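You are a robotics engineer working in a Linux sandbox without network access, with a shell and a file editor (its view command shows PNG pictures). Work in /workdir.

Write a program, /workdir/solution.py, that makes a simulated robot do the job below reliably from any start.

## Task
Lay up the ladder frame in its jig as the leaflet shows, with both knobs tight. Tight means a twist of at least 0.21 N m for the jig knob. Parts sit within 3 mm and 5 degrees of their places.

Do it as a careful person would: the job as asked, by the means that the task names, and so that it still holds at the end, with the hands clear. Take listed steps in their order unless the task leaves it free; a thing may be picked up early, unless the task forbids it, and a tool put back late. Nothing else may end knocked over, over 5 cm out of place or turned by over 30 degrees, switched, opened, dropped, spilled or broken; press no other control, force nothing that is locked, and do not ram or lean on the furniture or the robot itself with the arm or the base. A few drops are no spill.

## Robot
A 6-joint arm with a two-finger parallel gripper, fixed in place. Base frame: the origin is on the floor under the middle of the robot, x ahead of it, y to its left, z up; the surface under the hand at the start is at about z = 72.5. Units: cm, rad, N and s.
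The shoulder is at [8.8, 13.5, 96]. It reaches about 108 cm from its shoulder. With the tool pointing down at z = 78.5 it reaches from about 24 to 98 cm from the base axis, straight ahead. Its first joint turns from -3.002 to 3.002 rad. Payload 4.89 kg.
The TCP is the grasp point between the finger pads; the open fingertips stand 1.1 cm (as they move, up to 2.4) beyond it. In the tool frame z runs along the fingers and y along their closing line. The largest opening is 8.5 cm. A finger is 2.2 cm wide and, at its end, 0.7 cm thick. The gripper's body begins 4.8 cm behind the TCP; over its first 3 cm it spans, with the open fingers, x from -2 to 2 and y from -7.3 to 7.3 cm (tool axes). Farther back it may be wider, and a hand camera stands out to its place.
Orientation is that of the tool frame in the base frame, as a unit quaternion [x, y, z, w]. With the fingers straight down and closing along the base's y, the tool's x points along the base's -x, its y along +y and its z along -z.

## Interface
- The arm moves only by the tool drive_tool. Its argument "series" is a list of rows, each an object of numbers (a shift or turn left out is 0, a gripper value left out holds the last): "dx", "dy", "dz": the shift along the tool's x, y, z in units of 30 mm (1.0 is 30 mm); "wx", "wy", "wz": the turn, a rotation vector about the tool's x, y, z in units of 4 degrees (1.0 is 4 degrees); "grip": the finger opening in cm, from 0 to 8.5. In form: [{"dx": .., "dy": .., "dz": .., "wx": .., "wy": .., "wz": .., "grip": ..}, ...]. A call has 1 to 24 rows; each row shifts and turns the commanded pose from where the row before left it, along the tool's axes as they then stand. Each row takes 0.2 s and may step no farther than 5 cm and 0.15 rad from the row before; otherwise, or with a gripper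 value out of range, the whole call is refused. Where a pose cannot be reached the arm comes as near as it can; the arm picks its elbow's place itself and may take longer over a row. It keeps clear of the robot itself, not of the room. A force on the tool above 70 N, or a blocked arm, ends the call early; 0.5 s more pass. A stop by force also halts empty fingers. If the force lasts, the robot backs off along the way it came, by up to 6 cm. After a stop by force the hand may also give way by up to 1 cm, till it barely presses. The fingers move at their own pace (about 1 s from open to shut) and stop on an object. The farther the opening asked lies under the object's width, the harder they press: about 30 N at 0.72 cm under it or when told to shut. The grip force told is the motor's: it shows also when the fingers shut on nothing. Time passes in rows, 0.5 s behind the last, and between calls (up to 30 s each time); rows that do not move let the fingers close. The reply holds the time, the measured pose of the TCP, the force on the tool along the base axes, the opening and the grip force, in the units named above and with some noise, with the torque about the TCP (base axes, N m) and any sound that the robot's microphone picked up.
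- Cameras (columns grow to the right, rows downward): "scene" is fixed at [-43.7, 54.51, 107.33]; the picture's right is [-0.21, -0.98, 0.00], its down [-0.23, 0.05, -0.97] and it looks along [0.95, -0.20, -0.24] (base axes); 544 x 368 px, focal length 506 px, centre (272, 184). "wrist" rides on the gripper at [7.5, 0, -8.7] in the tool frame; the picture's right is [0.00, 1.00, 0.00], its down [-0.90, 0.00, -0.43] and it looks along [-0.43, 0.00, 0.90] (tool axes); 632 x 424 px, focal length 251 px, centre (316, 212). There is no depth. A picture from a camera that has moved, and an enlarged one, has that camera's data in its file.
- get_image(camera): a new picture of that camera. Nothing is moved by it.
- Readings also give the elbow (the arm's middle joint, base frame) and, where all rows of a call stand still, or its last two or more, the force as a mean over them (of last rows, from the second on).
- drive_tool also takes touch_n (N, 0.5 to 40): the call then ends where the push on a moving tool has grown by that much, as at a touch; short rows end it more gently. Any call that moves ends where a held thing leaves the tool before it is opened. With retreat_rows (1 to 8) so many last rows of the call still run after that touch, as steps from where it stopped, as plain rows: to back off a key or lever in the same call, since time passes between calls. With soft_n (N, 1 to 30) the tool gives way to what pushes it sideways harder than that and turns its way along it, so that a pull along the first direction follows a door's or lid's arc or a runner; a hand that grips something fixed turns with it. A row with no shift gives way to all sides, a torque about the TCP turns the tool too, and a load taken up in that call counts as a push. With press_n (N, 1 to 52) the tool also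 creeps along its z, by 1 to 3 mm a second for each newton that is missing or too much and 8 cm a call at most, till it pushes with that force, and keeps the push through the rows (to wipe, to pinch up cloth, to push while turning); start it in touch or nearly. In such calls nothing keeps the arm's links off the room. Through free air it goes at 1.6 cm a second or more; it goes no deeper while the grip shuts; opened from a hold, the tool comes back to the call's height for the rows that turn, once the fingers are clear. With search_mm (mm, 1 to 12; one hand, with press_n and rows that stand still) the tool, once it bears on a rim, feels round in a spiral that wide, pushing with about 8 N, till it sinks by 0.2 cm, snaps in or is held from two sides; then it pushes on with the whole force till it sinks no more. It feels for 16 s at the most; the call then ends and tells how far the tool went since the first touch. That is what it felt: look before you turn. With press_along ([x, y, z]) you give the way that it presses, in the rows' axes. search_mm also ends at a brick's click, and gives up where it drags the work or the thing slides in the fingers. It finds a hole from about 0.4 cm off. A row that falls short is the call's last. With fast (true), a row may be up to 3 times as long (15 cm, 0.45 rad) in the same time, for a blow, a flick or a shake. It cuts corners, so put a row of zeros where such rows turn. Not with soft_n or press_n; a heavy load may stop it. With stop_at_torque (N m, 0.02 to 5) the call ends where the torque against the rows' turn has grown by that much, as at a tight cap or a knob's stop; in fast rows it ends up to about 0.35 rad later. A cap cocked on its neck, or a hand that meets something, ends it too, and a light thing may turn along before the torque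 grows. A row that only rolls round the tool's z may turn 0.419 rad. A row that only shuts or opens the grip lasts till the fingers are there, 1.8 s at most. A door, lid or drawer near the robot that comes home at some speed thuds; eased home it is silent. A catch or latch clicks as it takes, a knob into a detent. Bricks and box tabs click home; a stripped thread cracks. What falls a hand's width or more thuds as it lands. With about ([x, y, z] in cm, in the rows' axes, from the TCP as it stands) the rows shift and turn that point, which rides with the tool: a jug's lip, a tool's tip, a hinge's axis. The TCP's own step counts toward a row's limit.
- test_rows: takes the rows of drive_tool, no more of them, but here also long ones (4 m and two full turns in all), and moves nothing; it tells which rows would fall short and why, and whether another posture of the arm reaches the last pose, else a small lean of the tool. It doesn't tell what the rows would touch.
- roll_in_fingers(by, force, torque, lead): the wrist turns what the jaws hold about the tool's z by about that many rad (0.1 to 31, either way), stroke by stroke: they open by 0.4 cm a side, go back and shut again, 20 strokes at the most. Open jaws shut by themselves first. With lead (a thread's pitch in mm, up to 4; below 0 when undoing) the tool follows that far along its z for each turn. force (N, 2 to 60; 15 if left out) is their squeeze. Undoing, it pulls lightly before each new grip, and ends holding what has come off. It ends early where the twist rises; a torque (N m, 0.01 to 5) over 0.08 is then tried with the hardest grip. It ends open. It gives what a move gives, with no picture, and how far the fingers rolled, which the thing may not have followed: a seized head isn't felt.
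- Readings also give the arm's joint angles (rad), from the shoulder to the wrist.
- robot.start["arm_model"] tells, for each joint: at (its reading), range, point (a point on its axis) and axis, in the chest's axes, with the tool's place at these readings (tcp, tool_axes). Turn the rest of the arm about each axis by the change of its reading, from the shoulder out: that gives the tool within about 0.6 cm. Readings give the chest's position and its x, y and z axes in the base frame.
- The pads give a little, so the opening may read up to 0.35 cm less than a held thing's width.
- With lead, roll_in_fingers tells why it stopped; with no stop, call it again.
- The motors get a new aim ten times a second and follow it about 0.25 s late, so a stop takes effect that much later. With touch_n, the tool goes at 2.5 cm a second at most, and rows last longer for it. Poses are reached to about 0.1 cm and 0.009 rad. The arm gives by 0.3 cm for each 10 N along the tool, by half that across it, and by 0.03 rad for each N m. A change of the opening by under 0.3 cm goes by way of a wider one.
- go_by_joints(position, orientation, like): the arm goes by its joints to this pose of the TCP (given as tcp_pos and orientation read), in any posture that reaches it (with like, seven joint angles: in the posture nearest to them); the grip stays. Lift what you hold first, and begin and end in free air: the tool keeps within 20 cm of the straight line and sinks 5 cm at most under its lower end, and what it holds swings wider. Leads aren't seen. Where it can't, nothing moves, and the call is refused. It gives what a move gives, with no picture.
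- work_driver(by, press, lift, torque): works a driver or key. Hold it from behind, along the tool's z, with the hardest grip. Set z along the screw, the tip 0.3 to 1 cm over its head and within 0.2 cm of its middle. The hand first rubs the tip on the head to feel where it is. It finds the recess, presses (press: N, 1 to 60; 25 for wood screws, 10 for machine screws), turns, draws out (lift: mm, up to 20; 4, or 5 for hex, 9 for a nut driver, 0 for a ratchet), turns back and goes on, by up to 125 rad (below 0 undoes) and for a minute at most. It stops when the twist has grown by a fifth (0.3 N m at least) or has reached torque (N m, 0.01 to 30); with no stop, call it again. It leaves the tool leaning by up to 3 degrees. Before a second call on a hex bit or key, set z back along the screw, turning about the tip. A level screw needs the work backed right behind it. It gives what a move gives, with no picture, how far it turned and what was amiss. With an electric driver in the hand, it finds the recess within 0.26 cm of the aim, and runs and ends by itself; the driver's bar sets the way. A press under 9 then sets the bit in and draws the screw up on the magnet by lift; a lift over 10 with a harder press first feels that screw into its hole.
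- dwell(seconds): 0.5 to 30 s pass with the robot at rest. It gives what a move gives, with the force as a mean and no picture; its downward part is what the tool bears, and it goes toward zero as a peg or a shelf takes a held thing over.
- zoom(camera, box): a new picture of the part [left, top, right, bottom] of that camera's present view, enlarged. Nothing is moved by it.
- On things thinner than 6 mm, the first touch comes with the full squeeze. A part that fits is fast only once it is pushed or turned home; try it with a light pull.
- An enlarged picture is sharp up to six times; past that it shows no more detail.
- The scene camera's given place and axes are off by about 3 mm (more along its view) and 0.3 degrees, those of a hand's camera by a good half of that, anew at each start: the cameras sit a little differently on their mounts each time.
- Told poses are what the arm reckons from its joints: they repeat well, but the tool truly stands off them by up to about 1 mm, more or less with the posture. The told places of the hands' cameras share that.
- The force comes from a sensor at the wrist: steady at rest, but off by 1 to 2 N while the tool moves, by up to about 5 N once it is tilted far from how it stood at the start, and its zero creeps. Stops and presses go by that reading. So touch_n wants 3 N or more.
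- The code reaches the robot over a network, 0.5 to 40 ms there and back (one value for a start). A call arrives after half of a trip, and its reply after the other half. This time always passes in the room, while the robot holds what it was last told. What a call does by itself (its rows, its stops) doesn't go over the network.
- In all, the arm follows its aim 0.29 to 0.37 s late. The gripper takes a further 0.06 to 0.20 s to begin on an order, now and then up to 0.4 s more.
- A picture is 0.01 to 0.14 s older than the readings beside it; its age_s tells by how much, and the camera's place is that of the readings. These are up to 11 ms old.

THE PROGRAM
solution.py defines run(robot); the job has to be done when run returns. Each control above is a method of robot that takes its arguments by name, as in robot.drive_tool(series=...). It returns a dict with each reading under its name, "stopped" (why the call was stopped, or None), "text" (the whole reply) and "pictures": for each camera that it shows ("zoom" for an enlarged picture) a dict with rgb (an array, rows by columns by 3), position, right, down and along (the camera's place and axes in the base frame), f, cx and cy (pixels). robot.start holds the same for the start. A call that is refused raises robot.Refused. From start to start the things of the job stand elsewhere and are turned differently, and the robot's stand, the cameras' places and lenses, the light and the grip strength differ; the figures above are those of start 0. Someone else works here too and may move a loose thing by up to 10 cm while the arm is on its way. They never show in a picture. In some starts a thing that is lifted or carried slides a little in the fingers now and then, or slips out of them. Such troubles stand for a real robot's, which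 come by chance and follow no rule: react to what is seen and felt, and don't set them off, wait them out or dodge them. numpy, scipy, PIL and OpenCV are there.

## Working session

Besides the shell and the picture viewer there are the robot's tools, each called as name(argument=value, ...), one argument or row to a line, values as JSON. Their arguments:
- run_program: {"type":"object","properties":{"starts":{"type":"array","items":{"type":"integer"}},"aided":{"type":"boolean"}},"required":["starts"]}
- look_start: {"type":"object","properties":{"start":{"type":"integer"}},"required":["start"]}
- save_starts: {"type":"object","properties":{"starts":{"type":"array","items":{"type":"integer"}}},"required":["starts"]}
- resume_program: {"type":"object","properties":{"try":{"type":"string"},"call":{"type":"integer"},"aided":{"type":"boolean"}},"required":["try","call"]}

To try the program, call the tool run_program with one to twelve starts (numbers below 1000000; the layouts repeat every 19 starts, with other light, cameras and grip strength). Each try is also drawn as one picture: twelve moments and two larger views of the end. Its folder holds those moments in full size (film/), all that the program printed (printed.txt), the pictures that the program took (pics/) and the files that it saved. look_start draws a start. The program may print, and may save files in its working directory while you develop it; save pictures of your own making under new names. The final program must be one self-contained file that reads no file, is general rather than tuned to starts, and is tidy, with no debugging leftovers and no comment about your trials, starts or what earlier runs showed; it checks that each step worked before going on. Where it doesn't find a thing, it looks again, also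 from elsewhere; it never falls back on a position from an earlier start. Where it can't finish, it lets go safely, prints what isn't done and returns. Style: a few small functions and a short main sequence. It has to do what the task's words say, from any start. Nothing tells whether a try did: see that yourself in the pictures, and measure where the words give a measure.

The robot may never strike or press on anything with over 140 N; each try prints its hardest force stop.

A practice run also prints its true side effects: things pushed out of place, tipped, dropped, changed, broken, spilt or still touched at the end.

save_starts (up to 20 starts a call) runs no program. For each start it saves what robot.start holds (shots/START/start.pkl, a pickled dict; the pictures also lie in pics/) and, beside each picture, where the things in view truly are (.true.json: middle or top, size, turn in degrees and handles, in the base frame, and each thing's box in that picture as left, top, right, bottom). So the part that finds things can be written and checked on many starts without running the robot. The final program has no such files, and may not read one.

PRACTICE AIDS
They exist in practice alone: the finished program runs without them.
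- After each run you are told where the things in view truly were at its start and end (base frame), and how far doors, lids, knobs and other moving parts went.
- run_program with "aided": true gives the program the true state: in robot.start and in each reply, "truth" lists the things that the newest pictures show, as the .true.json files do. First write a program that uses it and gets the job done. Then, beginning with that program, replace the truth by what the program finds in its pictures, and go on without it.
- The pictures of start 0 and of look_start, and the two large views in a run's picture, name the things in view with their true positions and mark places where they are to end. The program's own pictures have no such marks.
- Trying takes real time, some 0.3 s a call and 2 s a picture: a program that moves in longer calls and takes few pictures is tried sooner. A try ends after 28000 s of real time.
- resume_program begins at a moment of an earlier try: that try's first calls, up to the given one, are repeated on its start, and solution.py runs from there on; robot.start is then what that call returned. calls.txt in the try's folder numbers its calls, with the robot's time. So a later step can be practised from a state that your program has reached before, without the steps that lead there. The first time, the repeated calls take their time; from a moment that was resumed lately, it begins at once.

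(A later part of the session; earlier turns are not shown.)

```bash
cd /workdir && ls -la . src dev && wc -l src/*.py && cat src/a_geometry.py src/b_models.py
```

```text
.:
total 92
drwxr-xr-x  8 agent agent  4096 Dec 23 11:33 .
drwxr-xr-x 22 root  root   4096 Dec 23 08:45 ..
drwxr-xr-x  4 agent agent  4096 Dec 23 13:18 dev
drwxr-xr-x  2 agent agent  4096 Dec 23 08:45 pics
drwxr-xr-x 39 agent agent  4096 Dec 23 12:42 runs
drwxr-xr-x 21 agent agent  4096 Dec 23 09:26 shots
-rw-r--r--  1 agent agent 59783 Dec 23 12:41 solution.py
drwxr-xr-x  2 agent agent  4096 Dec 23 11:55 src
drwxr-xr-x  3 agent agent  4096 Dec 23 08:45 start0

dev:
total 148
drwxr-xr-x 4 agent agent 4096 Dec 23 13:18 .
drwxr-xr-x 8 agent agent 4096 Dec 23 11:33 ..
-rw-r--r-- 1 agent agent 1286 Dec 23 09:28 base.py
-rw-r--r-- 1 agent agent 6278 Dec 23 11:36 calib.pkl
-rw-r--r-- 1 agent agent 4108 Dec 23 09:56 collect.py
-rw-r--r-- 1 agent agent 3830 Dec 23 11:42 found0.pkl
-rw-r--r-- 1 agent agent 3830 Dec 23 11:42 found1.pkl
-rw-r--r-- 1 agent agent 3830 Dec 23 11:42 found10.pkl
-rw-r--r-- 1 agent agent 3830 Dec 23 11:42 found11.pkl
-rw-r--r-- 1 agent agent 3830 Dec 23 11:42 found12.pkl
-rw-r--r-- 1 agent agent 3830 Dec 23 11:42 found13.pkl
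-rw-r--r-- 1 agent agent 3830 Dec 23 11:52 found14.pkl
-rw-r--r-- 1 agent agent 3830 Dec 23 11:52 found15.pkl
-rw-r--r-- 1 agent agent 3830 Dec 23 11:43 found16.pkl
-rw-r--r-- 1 agent agent 3830 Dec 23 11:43 found17.pkl
-rw-r--r-- 1 agent agent 3830 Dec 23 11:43 found18.pkl
-rw-r--r-- 1 agent agent 3830 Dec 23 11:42 found2.pkl
-rw-r--r-- 1 agent agent 3830 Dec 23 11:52 found3.pkl
-rw-r--r-- 1 agent agent 3830 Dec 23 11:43 found4.pkl
-rw-r--r-- 1 agent agent 3830 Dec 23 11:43 found5.pkl
-rw-r--r-- 1 agent agent 3830 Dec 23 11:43 found6.pkl
-rw-r--r-- 1 agent agent 3830 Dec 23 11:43 found7.pkl
-rw-r--r-- 1 agent agent 3830 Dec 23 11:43 found8.pkl
-rw-r--r-- 1 agent agent 3830 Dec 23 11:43 found9.pkl
-rw-r--r-- 1 agent agent 2709 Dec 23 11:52 load.py
-rwxr-xr-x 1 agent agent  456 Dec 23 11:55 make.sh
-rw-r--r-- 1 agent agent  407 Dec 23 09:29 mont.py
-rw-r--r-- 1 agent agent  625 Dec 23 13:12 picat.py
-rw-r--r-- 1 agent agent  714 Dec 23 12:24 resume.py
-rw-r--r-- 1 agent agent 5214 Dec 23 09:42 shapefit.py
drwxr-xr-x 2 agent agent 4096 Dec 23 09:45 src
drwxr-xr-x 2 agent agent 4096 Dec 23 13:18 src_v1
-rw-r--r-- 1 agent agent  826 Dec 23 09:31 tools.py

src:
total 88
drwxr-xr-x 2 agent agent  4096 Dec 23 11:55 .
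drwxr-xr-x 8 agent agent  4096 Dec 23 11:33 ..
-rw-r--r-- 1 agent agent  5966 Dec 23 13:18 a_geometry.py
-rw-r--r-- 1 agent agent  6631 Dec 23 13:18 b_models.py
-rw-r--r-- 1 agent agent  7837 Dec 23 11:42 c_vision.py
-rw-r--r-- 1 agent agent  7594 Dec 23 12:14 d_detect.py
-rw-r--r-- 1 agent agent  4623 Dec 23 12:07 e_arm.py
-rw-r--r-- 1 agent agent 10047 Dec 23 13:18 f_plan.py
-rw-r--r-- 1 agent agent  6710 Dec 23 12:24 g_cell.py
-rw-r--r-- 1 agent agent 12302 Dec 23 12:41 h_job.py
-rw-r--r-- 1 agent agent  3199 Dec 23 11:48 z_probe.txt
  155 src/a_geometry.py
  129 src/b_models.py
  153 src/c_vision.py
  129 src/d_detect.py
  100 src/e_arm.py
  184 src/f_plan.py
  126 src/g_cell.py
  278 src/h_job.py
 1254 total
"""Lay up the ladder frame in its jig. Lengths are in cm, angles in rad."""
from collections import Counter
from dataclasses import dataclass, replace
from functools import cached_property, lru_cache
from itertools import chain, islice, product

import cv2
import numpy as np
from numpy.linalg import inv, norm
from scipy import fft
from scipy.spatial import ConvexHull
from scipy.spatial.transform import Rotation

BENCH = 72.45
PLATE = 3.6                  # the jig's plate over the bench
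THREAD = 0.7                 # how high over its seat a knob meets the thread
TWIST = 0.32                 # N m, for the knobs
ACROSS = np.pi / 2
UP = np.array([0.0, 0.0, 1.0])
SIGNS = list(product((-1, 1), repeat=2))


class Trouble(Exception):
    """A step did not work."""


# ---------------------------------------------------------------- geometry

def pose(position=(0, 0, 0), turn=(0, 0, 0)):
    T = np.eye(4)
    T[:3, :3] = Rotation.from_rotvec(turn).as_matrix()
    T[:3, 3] = position
    return T


def flat(x=0, y=0, z=0, yaw=0):
    return pose((x, y, z), (0, 0, yaw))


def twist_of(T):
    return np.r_[T[:3, 3], Rotation.from_matrix(T[:3, :3]).as_rotvec()]


def apply(T, points):
    return np.asarray(points, float) @ T[:3, :3].T + T[:3, 3]


def unit(v):
    return v / np.maximum(norm(v, axis=-1, keepdims=True), 1e-9)


def wrap(angle):
    return (angle + np.pi) % (2 * np.pi) - np.pi


def box(xs, ys, zs):
    return np.array(list(product(xs, ys, zs)), float)


def ring(radius, z, x=0, y=0):
    a = np.arange(32) * np.pi / 16
    return np.c_[x + radius * np.cos(a), y + radius * np.sin(a), np.full(32, z)]


def drum(radius, low, high, x=0, y=0):
    return np.r_[ring(radius, low, x, y), ring(radius, high, x, y)]


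def oblong(x, y, z):
    return np.array([(-x, -y, z), (x, -y, z), (x, y, z), (-x, y, z)], float)


class Shape:
    """Convex solids, given by their corners, and the outlines of holes on their faces."""

    def __init__(self, solids, holes=(), spacing=0.3):
        self.solids, self.planes, edges = solids, [], []
        for corners in solids:
            hull = ConvexHull(corners)
            faces = hull.equations
            self.planes.append(np.unique(faces.round(6), axis=0))
            for i, k in product(range(len(faces)), range(3)):
                j = hull.neighbors[i, k]
                if j > i and faces[i, :3] @ faces[j, :3] < 0.9999:
                    edges.append((*corners[np.delete(hull.simplices[i], k)], faces[i, :3], faces[j, :3]))
        for outline in holes:
            normal = unit(np.cross(outline[1] - outline[0], outline[2] - outline[1]))
            edges += [(a, b, normal, normal) for a, b in zip(outline, np.roll(outline, 1, axis=0))]
        samples = []
        for a, b, left, right in edges:
            count = max(1, round(norm(b - a) / spacing))
            samples += [(a + (b - a) * (k + 0.5) / count, (b - a) / count, left, right) for k in range(count)]
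        self.points, self.along, self.left, self.right = np.array(samples).transpose(1, 0, 2)
        bend = np.sum(self.left * self.right, axis=1)
        self.sharp = (bend < 0.9) | (bend > 0.99999)
        self.corners = np.vstack(solids)
        self.middles = np.array([(s.min(axis=0) + s.max(axis=0)) / 2 for s in solids])
        self.cloud = self.points[self.sharp | (np.arange(len(samples)) % 5 == 0)]
        body = (self.cloud @ self.planes[0][:, :3].T + self.planes[0][:, 3]).max(axis=1) < 0.01
        self.skin = np.r_[self.cloud[body], self.middles[:1]]
        self.radii = np.array([norm(np.ptp(s, axis=0)) / 2 for s in solids])

    def distance(self, points, within=3.0):
        """How far each point lies outside; never more than it truly does."""
        result = np.full(len(points), within)
        near = norm(points[:, None] - self.middles, axis=2) < self.radii + within
        for k in np.flatnonzero(near.any(axis=0)):
            planes, some = self.planes[k], near[:, k]
            result[some] = np.minimum(result[some], (points[some] @ planes[:, :3].T + planes[:, 3]).max(axis=1))
        return result

    def hides(self, points, eye, swell=-0.02):
        """Which points the solids hide from the eye."""
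        result = np.zeros(len(points), bool)
        rays, offsets = unit(points - eye), self.middles - eye
        near = np.sum(offsets ** 2, axis=1) - (rays @ offsets.T) ** 2 < (self.radii + abs(swell)) ** 2
        for k in np.flatnonzero(near.any(axis=0)):
            planes, some = self.planes[k], near[:, k]
            height = points[some] @ planes[:, :3].T + planes[:, 3] - swell
            slope = (eye - points[some]) @ planes[:, :3].T
            cross = -height / np.where(abs(slope) < 1e-9, 1e-9, slope)
            entry = np.where(slope <= -1e-9, cross, 0).max(axis=1, initial=0)
            leave = np.where(slope > -1e-9, cross, 1).min(axis=1, initial=1)
            result[some] |= (entry < leave) & (leave < 1)
        return result

    def seen_from(self, eye):
        """The indices of the edge points that show from there."""
        left = np.sum((eye - self.points) * self.left, axis=1) > 0
        right = np.sum((eye - self.points) * self.right, axis=1) > 0
        index = np.flatnonzero((left != right) | (left & self.sharp))
        return index[~self.hides(self.points[index], eye)]


@dataclass(eq=False)
class Thing:
    shape: Shape
    pose: np.ndarray
    kind: object = None
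    score: float = 0.0

    @property
    def place(self):
        return self.pose[:3, 3]

    def gap_to(self, other):
        """About how far the two are apart; below zero they overlap."""
        return min(b.distance(apply(a.pose, a.shape.skin)).min() for a, b in ((self, other), (other, self)))

    def distance(self, points):
        return self.shape.distance(apply(inv(self.pose), points))

    def hides(self, points, eye, swell=-0.02):
        back = inv(self.pose)
        return self.shape.hides(apply(back, points), apply(back, eye), swell)


# ---------------------------------------------------------------- the things of the job

@dataclass(eq=False)
class Kind:
    """A sort of thing. Its z is up as it sits in the jig, and its body stands on z = 0."""
    name: str
    shape: Shape
    tint: tuple              # its colour against the bench's: logarithms of red/green, blue/green and green
    seats: tuple = ()        # where it belongs, in the jig's frame
    holds: tuple = ()        # where it can be gripped: the axis that the fingers close along, and a box's spans
    tumbles: tuple = ()      # the turns that take it from upright to its other ways of resting

    @property
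    def round(self):
        return self in (PIN, BUSH, KNOB)

    @property
    def proof(self):
        """The score from which a match counts."""
        return 0.44 if self in (PIN, BUSH) else 0.6

    @cached_property
    def body(self):
        """Its main solid, without what is sunk in a hole."""
        return Shape(self.shape.solids[:1])

    @property
    def size(self):
        return np.ptp(self.shape.solids[0], axis=0)

    @property
    def stem(self):
        """How far it reaches below its body."""
        return -self.shape.corners[:, 2].min()

    @cached_property
    def spins(self):
        """The turns about its z that leave it as it is."""
        return [flat(yaw=yaw) for yaw in np.arange(0, 2 * np.pi, np.pi / 12 if self.round else np.pi)]

    @cached_property
    def likes(self):
        """All turns that leave it as it is: a bar is the same upside down."""
        flips = [np.eye(4)] + [pose((0, 0, self.size[2]), (np.pi, 0, 0))] * (not self.stem)
        return [spin @ flip for spin in self.spins for flip in flips]


def bar(name, length, height, holes, tint, seats):
    """A tube or a flat bar, with holes that go right through."""
    spans = (-length / 2, length / 2), (-1.25, 1.25), (0, height)
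    holes = holes + [apply(pose((0, 0, height), (np.pi, 0, 0)), hole) for hole in holes]
    return Kind(name, Shape([box(*spans)], holes), tint, seats, [(1, spans), (2, spans)], [(ACROSS, 0, 0)] * bool(holes))


def turned(name, radius, height, chamfer, stem_radius, stem, bore, tint, seats, lean):
    """A round part with a thinner stem below; lean is its angle when it lies."""
    body = np.r_[drum(radius, 0, height - chamfer), ring(radius - chamfer, height)]
    foot = np.r_[drum(stem_radius, 0.12 - stem, 0), ring(stem_radius - 0.12, -stem)]
    bores = [ring(bore, height), ring(bore, -stem)[::-1]] if bore else []
    holds = [(1, ((0, 0), (-radius, radius), (0, height - chamfer))),
             (1, ((0, 0), (-stem_radius, stem_radius), (0.2 - stem, -0.2))),
             (2, ((-0.35, 0.35), (-0.35, 0.35), (-stem, height)))]
    return Kind(name, Shape([body, foot], bores), tint, seats, holds, [(0, lean, 0), (0, np.pi, 0)])


def stop(face, thickness, middle, half_width, height):
    """A blue block with its chamfered face at x = face."""
    chamfer = face + np.sign(thickness) * 0.2
    ys = (middle - half_width, middle + half_width)
    return np.r_[box((face, face + thickness), ys, (0, height - 0.3)), box((chamfer, face + thickness), ys, [height])]


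def jig_shape():
    quarter = [stop(16.06, 0.6, 7.25, 0.9, 1.4), stop(16.06, 0.5, 4.2, 0.6, 1.2), stop(13.44, -0.5, 4.2, 0.6, 1.2),
               stop(1.31, 0.5, 4.2, 0.6, 1.2), stop(5.94, -0.6, 11.2, 0.9, 1.4)[:, [1, 0, 2]]]
    solids = [box((-18.5, 18.5), (-12, 12), (-1.6, 0))]
    solids += [block * (u, v, 1) for block in quarter for u, v in SIGNS]
    solids += [drum(0.4, 0, 5.15, 7.4 * u) for u in (-1, 1)]
    solids += [box((15.5 * u, 18.5 * u), (-12, 12), (-PLATE, -1.6)) for u in (-1, 1)]
    return Shape(solids, [ring(0.635, 0, 11.2 * u, 9.55 * v) for u, v in SIGNS], spacing=0.4)


def lug_shape():
    outline = [(2.1, 0), (2.1, 2.0), (1.51, 3.39), (0.73, 3.9)]
    plate = np.array([(s * x, t * 0.3, z) for x, z in outline for s, t in SIGNS])
    eyes = [apply(pose((0, 0.3 * s, 2.2), (-s * np.pi / 2, 0, 0)), ring(0.8, 0)) for s in (-1, 1)]
    return Shape([plate, box((-1.2, 1.2), (-0.3, 0.3), (-2.4, 0))], eyes, spacing=0.2)


PIN = turned('pin', 1.0, 3.6, 0.2, 0.595, 1.8, 0, (0.2, 0.08, 0.3), [flat(11.2 * u, 9.55 * v) for u, v in SIGNS], ACROSS)
RAIL = bar('rail', 32, 2.5, [ring(0.71, 2.5, 14.25 * s) for s in (-1, 1)], (0.22, 0.06, -0.3),
           [flat(0, 7.25 * v) for v in (1, -1)])
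END_TUBE = bar('end tube', 11.88, 2.5, [oblong(1.26, 0.36, 2.5)], (0.22, 0.06, -0.3),
               [flat(14.75 * u, 0, 0, ACROSS) for u in (-1, 1)])
CROSS_TUBE = bar('cross tube', 11.88, 2.5, [], (0.17, 0.12, 0.4), [flat(0, 0, 0, ACROSS)])
BUSH = turned('bush', 1.04, 1.3, 0, 0.64, 2.4, 0.4, (0.42, -0.55, 0),
              [flat(14.25 * u, 7.25 * v, 2.5) for u, v in SIGNS], 1.39)
LUG = Kind('lug', lug_shape(), (0.4, -0.75, 0.2), [flat(14.75 * u, 0, 2.5, ACROSS) for u in (-1, 1)],
           [(1, ((-1.2, 1.2), (-0.3, 0.3), (0.2, 3.6))), (0, ((-2.1, 2.1), (-0.3, 0.3), (0, 2))),
            (0, ((-1.2, 1.2), (-0.3, 0.3), (-2.4, -0.3)))], [(ACROSS, 0, 0)])
CLAMP = bar('clamp', 17.6, 1.2, [ring(0.45, 1.2)], (0.73, 0.03, -0.3), [flat(7.4 * u, 0, 2.5, ACROSS) for u in (-1, 1)])
KNOB = turned('knob', 1.585, 1.4, 0, 0.8, 0.4, 0.43, (0.16, 0.08, -1.0), [flat(7.4 * u, 0, 4.1) for u in (-1, 1)], ACROSS)
PARTS = PIN, RAIL, END_TUBE, CROSS_TUBE, BUSH, LUG, CLAMP, KNOB
JIG = Kind('jig', jig_shape(), (0.15, 0.17, 0.35))
RACK = Kind('rack', Shape([box((-14, 14), (-4.8, 4.8), (0, 3))],
                          [ring(0.63, 3, x, y) for x, y in product((-11, -6.5, -2, 2.5), (-2.5, 2.5))], 0.5),
            (0.37, -0.12, 0))
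LEAFLET = Kind('leaflet', Shape([np.array([(x, y, z) for x in (-21, 21)
                                           for y, z in ((0, 0), (0, 0.45), (14.3, 26.5), (17, 0))])], spacing=0.5),
               (0.2, 0.1, 0.3))


def fingertip(gap):
    """How far the fingers reach beyond the TCP."""
    return np.sqrt(5.75 ** 2 - (gap / 2 - 0.57) ** 2) - 3.3


@lru_cache(maxsize=None)
def gripper(gap):
    """The hand in the tool frame."""
    tip, y = fingertip(gap), gap / 2
    finger = [box((-1.1, 1.1), (y, y + 0.75), (tip - 3.75, tip)),
              box((-1.1, 1.1), (y + 0.6, y + 1.46), (tip - 3.3, tip - 0.55)),
              np.r_[box((-1.1, 1.1), (y + 0.3, y + 1.5), [tip - 3.3]), box((-2, 2), (y - 0.1, y + 3.1), [tip - 4.7]),
                    box((-2, 2), (0.8, 6.4), [-9.5])]]
    body = [box((-1.5, 1.5), (-2, 2), (-7, -4.8)), drum(3.9, -16, -7), box((-5.5, 10), (-2.2, 2.2), (-13, -9.2)), drum(5.0, -34, -16)]
    return Shape([solid * (1, s, 1) for solid in finger for s in (-1, 1)] + body, spacing=0.5)
```

```bash
cd /workdir && cat src/c_vision.py src/d_detect.py
```

```text
# ---------------------------------------------------------------- measuring in pictures

class View:
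    """A picture of the wrist camera, with the hand as it stood."""

    def __init__(self, picture, hand, lens):
        self.told = np.eye(4)
        self.told[:3] = np.array([picture[key] for key in ('right', 'down', 'along', 'position')]).T
        self.told = pose(self.told[:3, 3], twist_of(self.told)[3:])
        self.hand, self.lens, self.f = hand, lens, picture['f']
        self.centre = np.array([picture['cx'], picture['cy']]) - 0.5
        self.size = np.array(picture['rgb'].shape[1::-1])
        self.image = cv2.GaussianBlur(np.sqrt(picture['rgb'].astype(np.float32)), (0, 0), 0.8)

    @property
    def camera(self):
        return self.told @ self.lens

    @cached_property
    def worth(self):
        """How much each pixel tells of the bench: nothing where the hand is, little at a slant."""
        pixels = np.stack(np.meshgrid(*(np.arange(2, side, 4) for side in self.size)), axis=-1)
        rays = unit(np.dstack([(pixels - self.centre) / self.f, np.ones(pixels.shape[:2])]) @ self.camera[:3, :3].T)
        eye = self.camera[:3, 3]
        free = ~self.hand.hides(eye + 30 * rays.reshape(-1, 3), eye, 0.25).reshape(rays.shape[:2])
        worth = (free * np.maximum(-rays[..., 2], 0) ** 4).astype(np.float32)
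        return cv2.resize(cv2.erode(worth, np.ones((3, 3)), borderValue=0), self.size)

    def merit(self, point):
        """How well the view shows that point."""
        if not self.shows(point):
            return 0
        column, row = self.project(point).astype(int)
        return np.sqrt(self.worth[row, column]) * self.f / norm(point - self.camera[:3, 3])

    def project(self, points):
        local = apply(inv(self.camera), points)
        return local[..., :2] / np.maximum(local[..., 2:], 0.01) * self.f + self.centre

    def shows(self, points, margin=4):
        pixels = self.project(points)
        return np.all((pixels > margin) & (pixels < self.size - margin), axis=-1)

    def sample(self, pixels):
        return cv2.remap(self.image, pixels.astype(np.float32), None, cv2.INTER_CUBIC)

    def visible(self, points, others):
        """Which points are in the picture, with neither the hand nor the others before them."""
        shown, eye = self.shows(points), self.camera[:3, 3]
        for other in [self.hand, *others]:
            shown[shown] = ~other.hides(points[shown], eye, 0.12 if other is self.hand else -0.02)
        return shown

    def outline(self, thing, others):
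        """The thing's visible edge points, their pixels and the edges' normals in the picture."""
        index = thing.shape.seen_from(apply(inv(thing.pose), self.camera[:3, 3]))
        others = [other for other in others if other is not thing]
        index = index[self.visible(apply(thing.pose, thing.shape.points[index]), others)]
        points = apply(thing.pose, thing.shape.points[index])
        pixels = self.project(points)
        along = unit(self.project(points + 0.01 * thing.shape.along[index] @ thing.pose[:3, :3].T) - pixels)
        return points, pixels, along[:, ::-1] * (1, -1)

    def slopes(self, pixels, normals, offsets):
        """How steeply the picture changes across the edges and along them, at these offsets."""
        along = normals[:, ::-1] * (-1, 1)
        line = pixels[:, None] + offsets[..., None] * normals[:, None]
        patch = [[self.sample(line + (a * along + n * normals)[:, None]) for n in (-0.5, 0.5)] for a in (-1, 1)]
        (a, b), (c, d) = patch
        return norm(b + d - a - c, axis=2) / 2, norm(c + d - a - b, axis=2) / 4

    def edges(self, thing, others, reach):
        """A row for each edge point: the point, the way that moves it across its edge, the miss,
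        the width of the search and the weight."""
        points, pixels, normals = self.outline(thing, others)
        if len(points) == 0:
            return np.zeros((0, 9))
        local = apply(inv(self.camera), points)
        scale = self.f / local[:, 2]
        steps = np.linspace(-1, 1, 21)
        span = np.maximum(reach * scale, 2.5)
        across, along = self.slopes(pixels, normals, span[:, None] * steps)
        strength = np.maximum(across - along, 0)
        peak = (across[:, 1:-1] >= across[:, 2:]) & (across[:, 1:-1] > across[:, :-2])
        merit = peak * strength[:, 1:-1] / (strength[:, 1:-1] + 1.5) * np.exp(-steps[1:-1] ** 2)
        rows, best = np.arange(len(points)), merit.argmax(axis=1) + 1
        before, at, after = (across[rows, best + k] for k in (-1, 0, 1))
        fraction = np.clip(0.5 * (before - after) / np.minimum(before - 2 * at + after, -1e-6), -1, 1)
        miss = (steps[best] + 0.1 * fraction) * span / scale
        weight = peak[rows, best - 1] * np.tanh(strength[rows, best] / 0.4) ** 2 / (0.05 ** 2 + (1.5 / scale) ** 2)
        push = np.c_[normals, -np.sum(normals * local[:, :2], axis=1) / local[:, 2]] @ self.camera[:3, :3].T
        return np.c_[points, push, miss, span / scale, weight]


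def rates(edges, frame):
    """How the misses change as the edge points shift and turn in the frame's axes."""
    points, push = edges[:, :3], edges[:, 3:6]
    return np.c_[push @ frame[:3, :3], np.cross(points - frame[:3, 3], push) @ frame[:3, :3]]


def best_step(J, edges, slack, offset):
    """Robust least squares: the step that removes the misses without straying far beyond the slack."""
    miss, span, weight = edges[:, 6:].T
    stiffness, step = np.diag(1 / np.square(slack)), np.zeros(len(slack))
    for width in (0.6, 0.4, 0.25, 0.2, 0.2):
        weighted = J.T * weight / (1 + ((miss - J @ step) / (width * span)) ** 2)
        step = np.linalg.solve(weighted @ J + stiffness, weighted @ miss - stiffness @ offset)
    return step


def fit(thing, views, others=(), slack=(1, 1, 0.2, 0.01, 0.01, 0.3), axes=None, reaches=(0.6, 0.35, 0.2, 0.1, 0.06)):
    """Move the thing till its edges lie on those in the pictures; slack is how far it may be off."""
    frame, moved = np.eye(4) if axes is None else axes.copy(), np.zeros(6)
    for reach in reaches:
        frame[:3, 3] = thing.place
        edges = np.vstack([view.edges(thing, others, reach) for view in views])
        step = best_step(rates(edges, frame), edges, slack, moved)
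        thing.pose = frame @ pose(step[:3], step[3:]) @ inv(frame) @ thing.pose
        moved += step
    thing.score = agreement(thing, views, others)
    return thing


def agreement(thing, views, others=()):
    """The share of the thing's visible edges that the pictures bear out."""
    marks = [np.zeros(8)]
    for view in views:
        points, pixels, normals = view.outline(thing, others)
        if len(points):
            leeway = np.maximum(0.05 * view.f / norm(points - view.camera[:3, 3], axis=1), 0.7)
            across, along = view.slopes(pixels, normals, leeway[:, None] * np.linspace(-1, 1, 5))
            marks.append((across ** 2 / (across ** 2 + 6 * along ** 2 + 0.2 ** 2)).max(axis=1))
    return float(np.concatenate(marks).mean())


def calibrate(jig, views, lens):
    """Fit the jig's pose and the camera's error on its mount together."""
    slack, moved = [5, 5, 0.03, 0.002, 0.002, 0.3] + [0.2] * 3 + [0.004] * 3, np.zeros(12)
    for reach in (1.2, 0.9, 0.6, 0.4, 0.3, 0.2, 0.12, 0.08, 0.06):
        frame = pose(jig.place)
        edges = [view.edges(jig, (), reach) for view in views]
        J = np.vstack([np.c_[rates(rows, frame), -rates(rows, view.camera)] for rows, view in zip(edges, views)])
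        step = best_step(J, np.vstack(edges), slack, moved)
        jig.pose = frame @ pose(step[:3], step[3:6]) @ inv(frame) @ jig.pose
        lens[:] = lens @ pose(step[6:9], step[9:])
        moved += step
    jig.score = agreement(jig, views)


def heading(T):
    return np.arctan2(T[1, 0], T[0, 0])


# ---------------------------------------------------------------- finding things

def tint_of(rooted):
    red, green, blue = np.moveaxis(np.log(rooted ** 2 + 8), -1, 0)
    return np.stack([red - green, blue - green, green], axis=-1)


def likeness(tint, kind):
    spread = np.array([0.12, 0.1, 0.4]) + 0.25 * np.abs(kind.tint)
    return np.exp(-0.5 * np.sum(((tint - kind.tint) / spread) ** 2, axis=-1))


def resting(kind, height):
    """The poses in which the part may rest on a surface at that height."""
    poses = [pose(turn=turn) for turn in [(0, 0, 0), *kind.tumbles]]
    return [flat(z=height - apply(T, kind.shape.corners)[:, 2].min()) @ T for T in poses]


def best_views(thing, views, count=5):
    return sorted(views, key=lambda view: -view.merit(thing.place))[:count]


class Chart:
    """An area of the bench as the views show it from above, at any height."""
    CELL = 0.2

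    def __init__(self, views, frame, size, screens):
        self.views, self.screens, self.levels = views, screens, {}
        self.cells = [fft.next_fast_len(int(side / self.CELL)) for side in size]
        self.frame = frame @ flat(*(-self.CELL / 2 * np.array(self.cells)))
        tints = np.vstack([tint_of(view.image[:300:4, ::4]).reshape(-1, 3) for view in views])
        self.bench = np.median(tints[(tints[:, 0] < -0.08) & (tints[:, 1] < -0.02)], axis=0)

    def overhead(self, view, z):
        """The view laid on the level z, and how much each cell of it is worth."""
        local = (inv(view.camera) @ self.frame @ flat(z=z))[:3, [0, 1, 3]] * (self.CELL, self.CELL, 1)
        warp = np.array([[view.f, 0, view.centre[0]], [0, view.f, view.centre[1]], [0, 0, 1]]) @ local
        image, worth = (cv2.warpPerspective(layer, warp, self.cells, flags=cv2.INTER_LINEAR | cv2.WARP_INVERSE_MAP)
                        for layer in (view.image, view.worth))
        shown = (worth[2::5, 2::5] > 0).astype(np.float32)
        rows, columns = np.nonzero(shown)
        points = apply(self.frame, np.c_[(5 * np.c_[columns, rows] + 2) * self.CELL, np.full(len(rows), z)])
        for screen in self.screens:
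            shown[rows, columns] *= ~screen.hides(points, view.camera[:3, 3], -0.3)
        return image, worth * cv2.resize(shown, self.cells)

    def level(self, z):
        """The spectrum of the edges' doubled directions, and the tints, averaged over the views."""
        z = round(z * 4) / 4
        if z not in self.levels:
            edges, colours, cover = 0, 0, 0
            for view in self.views:
                image, worth = self.overhead(view, z)
                gx, gy = cv2.Sobel(image, -1, 1, 0), cv2.Sobel(image, -1, 0, 1)
                xx, yy, xy = (cv2.transform(term, np.ones((1, 3))) for term in (gx * gx, gy * gy, gx * gy))
                edges = edges + (xx - yy + 2j * xy) * (worth / (xx + yy + 12))
                colours, cover = colours + image * worth[..., None], cover + worth
            self.levels[z] = fft.fft2(edges / (cover + 0.1)), tint_of(colours / (cover[..., None] + 1e-6)) - self.bench
        return self.levels[z]

    def stamp(self, points, weights):
        """The spectrum with which a pattern of weighted points is matched."""
        stamp, cells = np.zeros(self.cells[::-1], np.complex64), np.round(points / self.CELL)
        np.add.at(stamp, (cells.imag.astype(int) % len(stamp), cells.real.astype(int) % len(stamp.T)), weights)
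        return fft.fft2(stamp).conj() / np.float32(abs(weights).sum())

    def guesses(self, kind, rest):
        """The poses, best first, at which outline and colour match a part that rests this way."""
        shape, eye = kind.shape, apply(inv(rest), (0, 0, 1000))
        index = shape.seen_from(eye)
        points, along = apply(rest, shape.points[index]), (shape.along[index] @ rest[:2, :3].T) @ (1, 1j)
        height = points[:, 2].min() if kind is LEAFLET else np.average(points[:, 2], weights=abs(along))
        keep = (abs(points[:, 2] - height) < 1.2) & (abs(along) > 0.01)
        outline, along = points[keep, :2] @ (1, 1j), along[keep]
        grid = box(*(np.arange(side.min(), side.max(), self.CELL) for side in points.T[:2]), [-1])
        inside = grid[shape.hides(apply(inv(rest), grid), eye, -0.12), :2] @ (1, 1j)
        upright = rest[2, 2] > 0.9
        span = np.pi if upright and kind is not LEAFLET else 2 * np.pi
        turns = 1 if upright and kind.round else int(span * abs(outline).max() / 0.7) + 8
        edges, tints = self.level(height)
        colours = fft.fft2(likeness(tints, kind).astype(np.float32))
        best, yaws = np.zeros((2, *self.cells[::-1]), np.float32)
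        for yaw in np.arange(turns) * span / turns:
            spin = np.exp(1j * yaw)
            by_edges = fft.ifft2(edges * self.stamp(outline * spin, -(along * spin) ** 2 / abs(along))).real
            match = by_edges * (0.2 + fft.ifft2(colours * self.stamp(inside * spin, np.ones(len(inside)))).real)
            yaws[match > best] = yaw
            best = np.maximum(best, match)
        rows, columns = np.nonzero((best == cv2.dilate(best, np.ones((7, 7)))) & (best > 0.05))
        for r, c in sorted(zip(rows, columns), key=lambda cell: -best[cell])[:40]:
            yield Thing(shape, self.frame @ flat(c * self.CELL, r * self.CELL, 0, yaws[r, c]) @ rest, kind, best[r, c])

    def find(self, wanted, known, heights):
        """The best matches for the wanted kinds, one for each entry, that are none of the known things."""
        candidates, found, wanted = [], [], list(wanted)
        for kind in dict.fromkeys(wanted):
            reaches = (3, 2, 1.2, 0.6, 0.3) if kind is LEAFLET else (0.6, 0.35, 0.2, 0.1)
            for rest in (rest for height in heights(kind) for rest in resting(kind, height)):
                slots = [Thing(kind.shape, rack.pose @ flat(x, 0, 3, ACROSS), kind)
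                         for rack in known for x in (7, 11.5) if kind is LUG and rack.kind is RACK]
                guesses = (guess for guess in chain(slots, self.guesses(kind, rest)) if is_apart(guess, known))
                for thing in islice(guesses, wanted.count(kind) + 3):
                    views = best_views(thing, self.views)
                    fit(thing, views, known, (2, 2, 0.3, 0.02, 0.02, 0.2), reaches=reaches)
                    thing.score *= 0.4 + 0.6 * self.colour_match(thing, views, known)
                    candidates.append(thing)
        for thing in sorted(candidates, key=lambda thing: -thing.score):
            if thing.kind in wanted and thing.score > thing.kind.proof and is_apart(thing, known + found):
                wanted.remove(thing.kind)
                found.append(thing)
        return found

    def colour_match(self, thing, views, others):
        """How well the thing's top has the colour of its kind, from 0 to 1."""
        corners = apply(thing.pose, thing.shape.solids[0])
        top = corners[corners[:, 2] > corners[:, 2].max() - 0.7]
        points = np.vstack([top + share * (top.mean(axis=0) - top) for share in (0.2, 0.35, 0.5)]) + 0.05 * UP
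        marks = [np.zeros(1)]
        for view in views:
            shown = points[view.visible(points, [other for other in others if other is not thing])]
            if len(shown):
                marks.append(likeness(tint_of(view.sample(view.project(shown)[None]))[0] - self.bench, thing.kind))
        return min(1.0, np.concatenate(marks).mean() / 0.5) if thing.kind is not LEAFLET else 1.0


def is_apart(thing, others):
    return all(thing.gap_to(other) > (-0.45 if other.kind is not thing.kind else -0.2) for other in others if other is not thing)
```

```bash
cd /workdir && cat src/e_arm.py src/f_plan.py
```

```text
# ---------------------------------------------------------------- the arm

def tool_pose(position, yaw, pitch=0):
    """The fingers point down, leaning by pitch toward the heading yaw."""
    return flat(*position, yaw) @ pose(turn=(0, np.pi - pitch, 0))


def posture(T):
    """For a pose of the tool: how far the arm is stretched, and the angles of its first and last joint."""
    wrist = T[:3, 3] - 24.2 * T[:3, 2] - (6, 0, 96)
    first = np.arctan2(wrist[1], wrist[0]) - np.arcsin(min(1, 13.3 / norm(wrist[:2])))
    side = np.array([-np.sin(first), np.cos(first), 0])
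    back = unit(np.cross(side, T[:3, 2]))
    return norm(wrist + 10 * back - 13.3 * side), first, np.arctan2(-T[:3, 1] @ back, T[:3, 0] @ back)


def reachable(T, spare=1.0):
    stretch, _, last = posture(T)
    return 20 < stretch < 81 - 1.5 * spare and abs(last) < 3.0 - 0.15 * spare


def lean_and_yaw(T):
    axis = np.cross(-UP, T[:3, 2])
    lean = unit(axis) * np.arctan2(norm(axis), -T[2, 2])
    y = Rotation.from_rotvec(-lean).apply(T[:3, 1])
    return lean, np.arctan2(-y[0], y[1])


def way(start, goal, step):
    """Poses along a straight line; the hand turns the way round that its last joint allows."""
    (lean0, yaw0), (lean1, yaw1) = lean_and_yaw(start), lean_and_yaw(goal)
    _, first, last = np.subtract(posture(goal), posture(start))
    turn = first - last + wrap(yaw1 - yaw0 - first + last)
    shift = goal[:3, 3] - start[:3, 3]
    count = int(max(norm(shift) / step, np.hypot(turn, norm(lean1 - lean0)) / 0.13)) + 1
    return [pose(start[:3, 3] + t * shift, lean0 + t * (lean1 - lean0)) @ tool_pose((0, 0, 0), yaw0 + t * turn)
            for t in np.linspace(0, 1, count + 1)[1:]]


class Arm:
    def __init__(self, robot):
        self.robot, self.lens = robot, np.eye(4)
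        self.note(robot.start)

    def note(self, reply, aim=None):
        """Keep the readings. Rows count from the commanded pose, which is reckoned here and drawn to the measured."""
        self.reply, self.gap = reply, reply['finger_gap']
        self.pose = self.aim = pose(reply['tcp_pos'], Rotation.from_quat(reply['orientation']).as_rotvec())
        if aim is not None and not reply['stopped'] and norm(aim[:3, 3] - self.pose[:3, 3]) < 0.4:
            self.aim = aim @ pose(*np.split(twist_of(inv(aim) @ self.pose) / 2, 2))
        return reply

    def follow(self, poses, **options):
        """Drive through the poses; false where the arm stopped early."""
        for first in range(0, len(poses), 24):
            stretch, rows = poses[first:first + 24], []
            for before, after in zip([self.aim, *stretch], stretch):
                step = twist_of(inv(before) @ after) / np.repeat((3, np.radians(4)), 3)
                rows.append(dict(zip(('dx', 'dy', 'dz', 'wx', 'wy', 'wz'), step.tolist())))
            if self.note(self.robot.drive_tool(series=rows, **options), stretch[-1])['stopped']:
                return False
        return True

    def move(self, *goals, step=4.0):
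        poses = [self.aim]
        for goal in goals:
            poses += way(poses[-1], goal, step)
        if not self.follow(poses[1:]):
            raise Trouble('the arm stopped: %s' % self.reply['stopped'])

    def feel(self, goal, force=5, step=0.4):
        """Move gently; false where the tool touched something on the way."""
        return self.follow(way(self.aim, goal, step), touch_n=force)

    def press(self, force, search):
        """Push straight down, feeling round so many mm for the way in."""
        down = (-UP @ self.pose[:3, :3]).tolist()
        self.note(self.robot.drive_tool(series=[{}] * 3, press_n=force, press_along=down, search_mm=search))

    def grip(self, opening):
        self.note(self.robot.drive_tool(series=[{'grip': float(np.clip(opening, 0, 8.5))}]), self.aim)

    def hand(self):
        return Thing(gripper(round(self.gap, 1)), self.pose)

    def view(self):
        return View(self.robot.get_image(camera='wrist')['pictures']['wrist'], self.hand(), self.lens)

    def enlarge(self, view, points):
        """A closer picture of those of the points that the view shows."""
        pixels = view.project(points[view.shows(points)])
        if len(pixels) == 0:
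            return []
        low, high = pixels.min(axis=0), pixels.max(axis=0)
        size = view.size * np.clip(1.3 * ((high - low) / view.size).max(), 0.25, 0.7)
        corner = np.clip((low + high - size) / 2, 0, view.size - size)
        reply = self.robot.zoom(camera='wrist', box=[int(k) for k in (*corner, *(corner + size))])
        return [View(reply['pictures']['zoom'], view.hand, self.lens)]


# ---------------------------------------------------------------- planning grasps

def raised(T, height):
    return flat(z=height) @ T


class Obstacles:
    def __init__(self, things):
        self.things = things
        self.cloud = np.vstack([apply(thing.pose, thing.shape.cloud) for thing in things] + [np.zeros((0, 3))])
        self.middles = np.array([apply(thing.pose, thing.shape.corners.mean(axis=0)) for thing in things])
        self.radii = np.array([norm(np.ptp(thing.shape.corners, axis=0)) * 0.7 for thing in things])

    def room(self, shape, T, within=1.0):
        """How far a shape at that pose is from the obstacles, up to within."""
        corners = apply(T, shape.corners)
        low, high = corners.min(axis=0) - within, corners.max(axis=0) + within
        near = self.cloud[np.all((self.cloud > low) & (self.cloud < high), axis=1)]
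        room = shape.distance(apply(inv(T), near), within).min(initial=within)
        for thing, middle, radius in zip(self.things, self.middles, self.radii):
            close = corners[norm(corners - middle, axis=1) < radius + within]
            if len(close):
                room = min(room, thing.shape.distance(apply(inv(thing.pose), close), within).min())
        return room

    def crowding(self, T, opening):
        """A cost for how tight it is for the hand to come down to that pose; infinite where it cannot."""
        hand = gripper(round(opening, 1))
        if not (reachable(T) and reachable(raised(T, 12), 0.5)) or apply(T, hand.corners)[:, 2].min() < BENCH + 0.18:
            return np.inf
        if self.room(hand, T) < 0.14:
            return np.inf
        room = min(self.room(hand, raised(T, height)) for height in (0.7, 3))
        return np.inf if room < 0.14 else 1.5 * (1 - room) ** 2


@dataclass
class Grasp:
    tool: np.ndarray             # in the part's frame
    width: float
    cost: float = 0.0
    offset: float = 0.0          # how far from the part's middle it holds
    opening: float = 0.0
    slide: np.ndarray = None     # the shift that frees the part before it is lifted


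def grasps_on(kind, hold, up):
    """The grasps on one hold of a part that lies with this direction upward."""
    axis, spans = hold
    y, width = np.eye(3)[axis], np.ptp(spans[axis])
    level = pose(np.mean(spans, axis=1))
    level[:3, :3] = np.c_[unit(np.cross(y, up)), y, unit(up - y * up[axis])]
    steps = [np.linspace(*span, int(np.ptp(span) / 0.2) + 1) for span in spans]
    steps[axis] = [np.mean(spans[axis])]
    face, (middle, *corners) = apply(inv(level), box(*steps)), apply(inv(level), np.r_[kind.shape.middles[:1], kind.shape.corners])
    length, top = face[:, 0].max(), face[:, 2].max()
    xs = np.arange(0, length + 0.9, 0.4 if length < 2.5 else 1.5)
    for pitch, x in product(np.arange(-6, 7) * 0.15, np.unique([-xs, xs])):
        near = face[abs(face[:, 0] - x) < 3]
        floor = min(corner[2] for corner in corners) if length < 2.5 else near[:, 2].min()
        for z in np.arange(floor + 0.22 + 1.1 * abs(np.sin(pitch)), near[:, 2].max() + 0.6, 0.45):
            tip = tool_pose((x, 0, z), 0, pitch)
            on_pad = (near - tip[:3, 3]) @ tip[:3, :3]
            bite = np.minimum(1.1 - abs(on_pad[:, 0]), -on_pad[:, 2])
            if bite.max() > 0.22 and on_pad[bite > 0, 2].min() > -3:
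                held = near[bite > 0]
                offset = abs(held[:, 0].mean() - middle[0])
                cost = abs(pitch) + 0.25 * offset + 1.5 * max(0, 1 - bite.max()) ** 2
                cost += 0.3 * abs(norm(np.ptp(held, axis=0)) / 2.3 - 1) + 0.5 * (hold is not kind.holds[0])
                yield Grasp(level @ tip @ flat(z=-fingertip(width)), width, cost, offset)


def grasps_of(part):
    """All grasps on a part as it lies, cheapest first; each with its likes from other sides."""
    kind, up, grasps = part.kind, part.pose[2, :3], []
    upright = up[2] > 0.97
    start = flat(yaw=np.arctan2(up[1], up[0]) * (kind.round and not upright))
    for hold, half in product(kind.holds, [0] if upright else [0, np.pi]):
        if abs(up @ start[:3, hold[0]]) < 0.65:
            grasps += [replace(grasp, tool=start @ grasp.tool @ flat(yaw=half))
                       for grasp in grasps_on(kind, hold, up @ start[:3, :3])]
    for grasp in sorted(grasps, key=lambda grasp: grasp.cost):
        tools = [spin @ grasp.tool for spin in kind.spins]
        down = up @ grasp.tool[:3, 2]
        yield [replace(grasp, tool=tool) for tool in tools if up @ tool[:3, 2] < min(-0.55, down + 0.1)]


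def placing(kind, grasp, seat, obstacles):
    """The cost and the pose in which the gripped part is best let go at its seat."""
    best = np.inf, None
    if grasp.tool[2, 2] > (-0.99 if kind is KNOB else -0.55) or grasp.offset > 2:
        return best
    if kind is KNOB and norm(grasp.tool[:2, 3]) > 0.3:
        return best
    lowest = apply(grasp.tool, gripper(round(grasp.width + 0.9, 1)).corners)[:, 2].min()
    for short, spin in product({KNOB: [THREAD], BUSH: [0, 0.5, 1.0], LUG: [0, 0.5, 1.0]}.get(kind, [0]), kind.spins):
        if lowest + short > -0.3:
            goal = raised(seat @ spin, short)
            T = goal @ grasp.tool
            cost = short * (kind is not KNOB) + 0.1 * abs(posture(T)[2]) + 0.3 * max(0, posture(T)[0] - 76)
            if cost < best[0]:
                best = min(best, (cost + obstacles.crowding(T, grasp.width + 0.9), goal), key=lambda pair: pair[0])
    return best


def laying(kind, grasp):
    """The most upright way in which the gripped part can be laid on the bench, and its rank.
    A squat part may be let go on its edge, to tip the rest of the way."""
    for rank, rest in enumerate(resting(kind, BENCH)):
        lie = min((rest @ like for like in kind.likes), key=lambda lie: (lie @ grasp.tool)[2, 2])
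        lean = lean_and_yaw(lie @ grasp.tool)[0]
        excess = max(0, norm(lean) - 1.0)
        if excess <= (0.6 if rank == 0 and kind.stem < 1 else 0):
            lie = pose(turn=-excess * unit(lean)) @ lie
            lie[:3, 3] = 0, 0, BENCH - (kind.shape.corners @ lie[2, :3]).min()
            hand = apply(lie @ grasp.tool, gripper(round(grasp.width + 0.9, 1)).corners)
            return rank + excess, raised(lie, max(0, BENCH + 0.2 - hand[:, 2].min()))
    return np.inf, None


def freeing_slides(part, obstacles):
    """The level shifts, shortest first, after which the part can be lifted."""
    body = part.kind.body if part.pose[2, 2] > 0.9 else part.shape
    now = min(0.1, obstacles.room(body, raised(part.pose, 0.3)) - 0.08)
    for length, angle in [(0, 0), *product((0.6, 1.2, 2, 3, 4.5), np.arange(12) * np.pi / 6)]:
        shift = flat(length * np.cos(angle), length * np.sin(angle))
        stages = [raised(pose(shift[:3, 3] / 2), 0.3)] + [raised(shift, height) for height in (0.3, 1, 2, 3, 4.5)]
        rooms = (obstacles.room(body, stage @ part.pose) for stage in stages)
        if all(room > (now if k < 2 or length == 0 else 0.3) for k, room in enumerate(rooms)):
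            yield shift


def picking(part, obstacles, further_cost):
    """The cheapest grasp with which the part can be taken from where it lies, or None."""
    best, least, itself = None, np.inf, Obstacles([part])
    slides = list(islice(freeing_slides(part, obstacles), 8))
    for likes in filter(None, grasps_of(part) if slides else ()):
        if likes[0].cost > least:
            break
        if itself.room(gripper(round(likes[0].width + 0.4, 1)), part.pose @ likes[0].tool) < 0:
            continue
        extra = None
        for grasp, margin in product(likes, (0.7, 0.3)):
            T, cost = part.pose @ grasp.tool, grasp.cost + (0.7 - margin)
            cost += 0.05 * abs(posture(T)[2]) + abs(T[2, 1])
            if cost + (extra or 0) < least:
                cost += obstacles.crowding(T, grasp.width + 2 * margin)
            if cost + (extra or 0) < least:
                extra = further_cost(grasp) if extra is None else extra
                slide = next((shift for shift in slides if obstacles.crowding(shift @ T, grasp.width) < np.inf), None)
                if slide is not None and cost + extra < least:
                    least = cost + extra
                    best = replace(grasp, cost=least, opening=grasp.width + 2 * margin, slide=slide)
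    return best


def plan_transfer(part, seat, things):
    """A grasp that serves both to take the part and to seat it, or None."""
    obstacles = Obstacles([thing for thing in things if thing is not part])
    return picking(part, obstacles, lambda grasp: placing(part.kind, grasp, seat, obstacles)[0])


def plan_lift(part, things):
    """A grasp with which the part can be taken and laid on the bench, or None."""
    obstacles = Obstacles([thing for thing in things if thing is not part])
    return picking(part, obstacles, lambda grasp: 2 * laying(part.kind, grasp)[0] if grasp.offset < 8.5 else np.inf)


def parking(part, grasp, jig, things):
    """A free place on the bench for the gripped part, well within reach. A lying one points across the arm."""
    obstacles, lie = Obstacles([thing for thing in things if thing is not part]), laying(part.kind, grasp)[1]
    spots = [apply(jig.pose, (u, v, 0))[:2] for u, v in product(range(-48, 49, 3), range(-18, 19, 3))]
    spots.sort(key=lambda spot: norm(spot - part.place[:2]) + 3 * max(0, norm(spot) - 72, 45 - norm(spot)))
    for room, spot in product((6, 4, 2.5) if lie is not None else (), spots):
        goals = [flat(*spot, 0, yaw) @ lie for yaw in np.arange(12) * np.pi / 6]
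        goals.sort(key=lambda goal: abs(goal[:2, 2] @ unit(spot)) * 4 + norm(twist_of(inv(part.pose) @ goal)[3:]))
        for goal in goals[:6]:
            on_bench = apply(inv(jig.pose) @ goal, part.shape.corners)[:, 1].min() > -15 - 2 * (6 - room)
            if on_bench and obstacles.room(part.shape, goal, room) >= room:
                if obstacles.crowding(goal @ grasp.tool, grasp.width + 0.9) < 0.1:
                    return goal
    raise Trouble('no free place for the %s' % part.kind.name)
```

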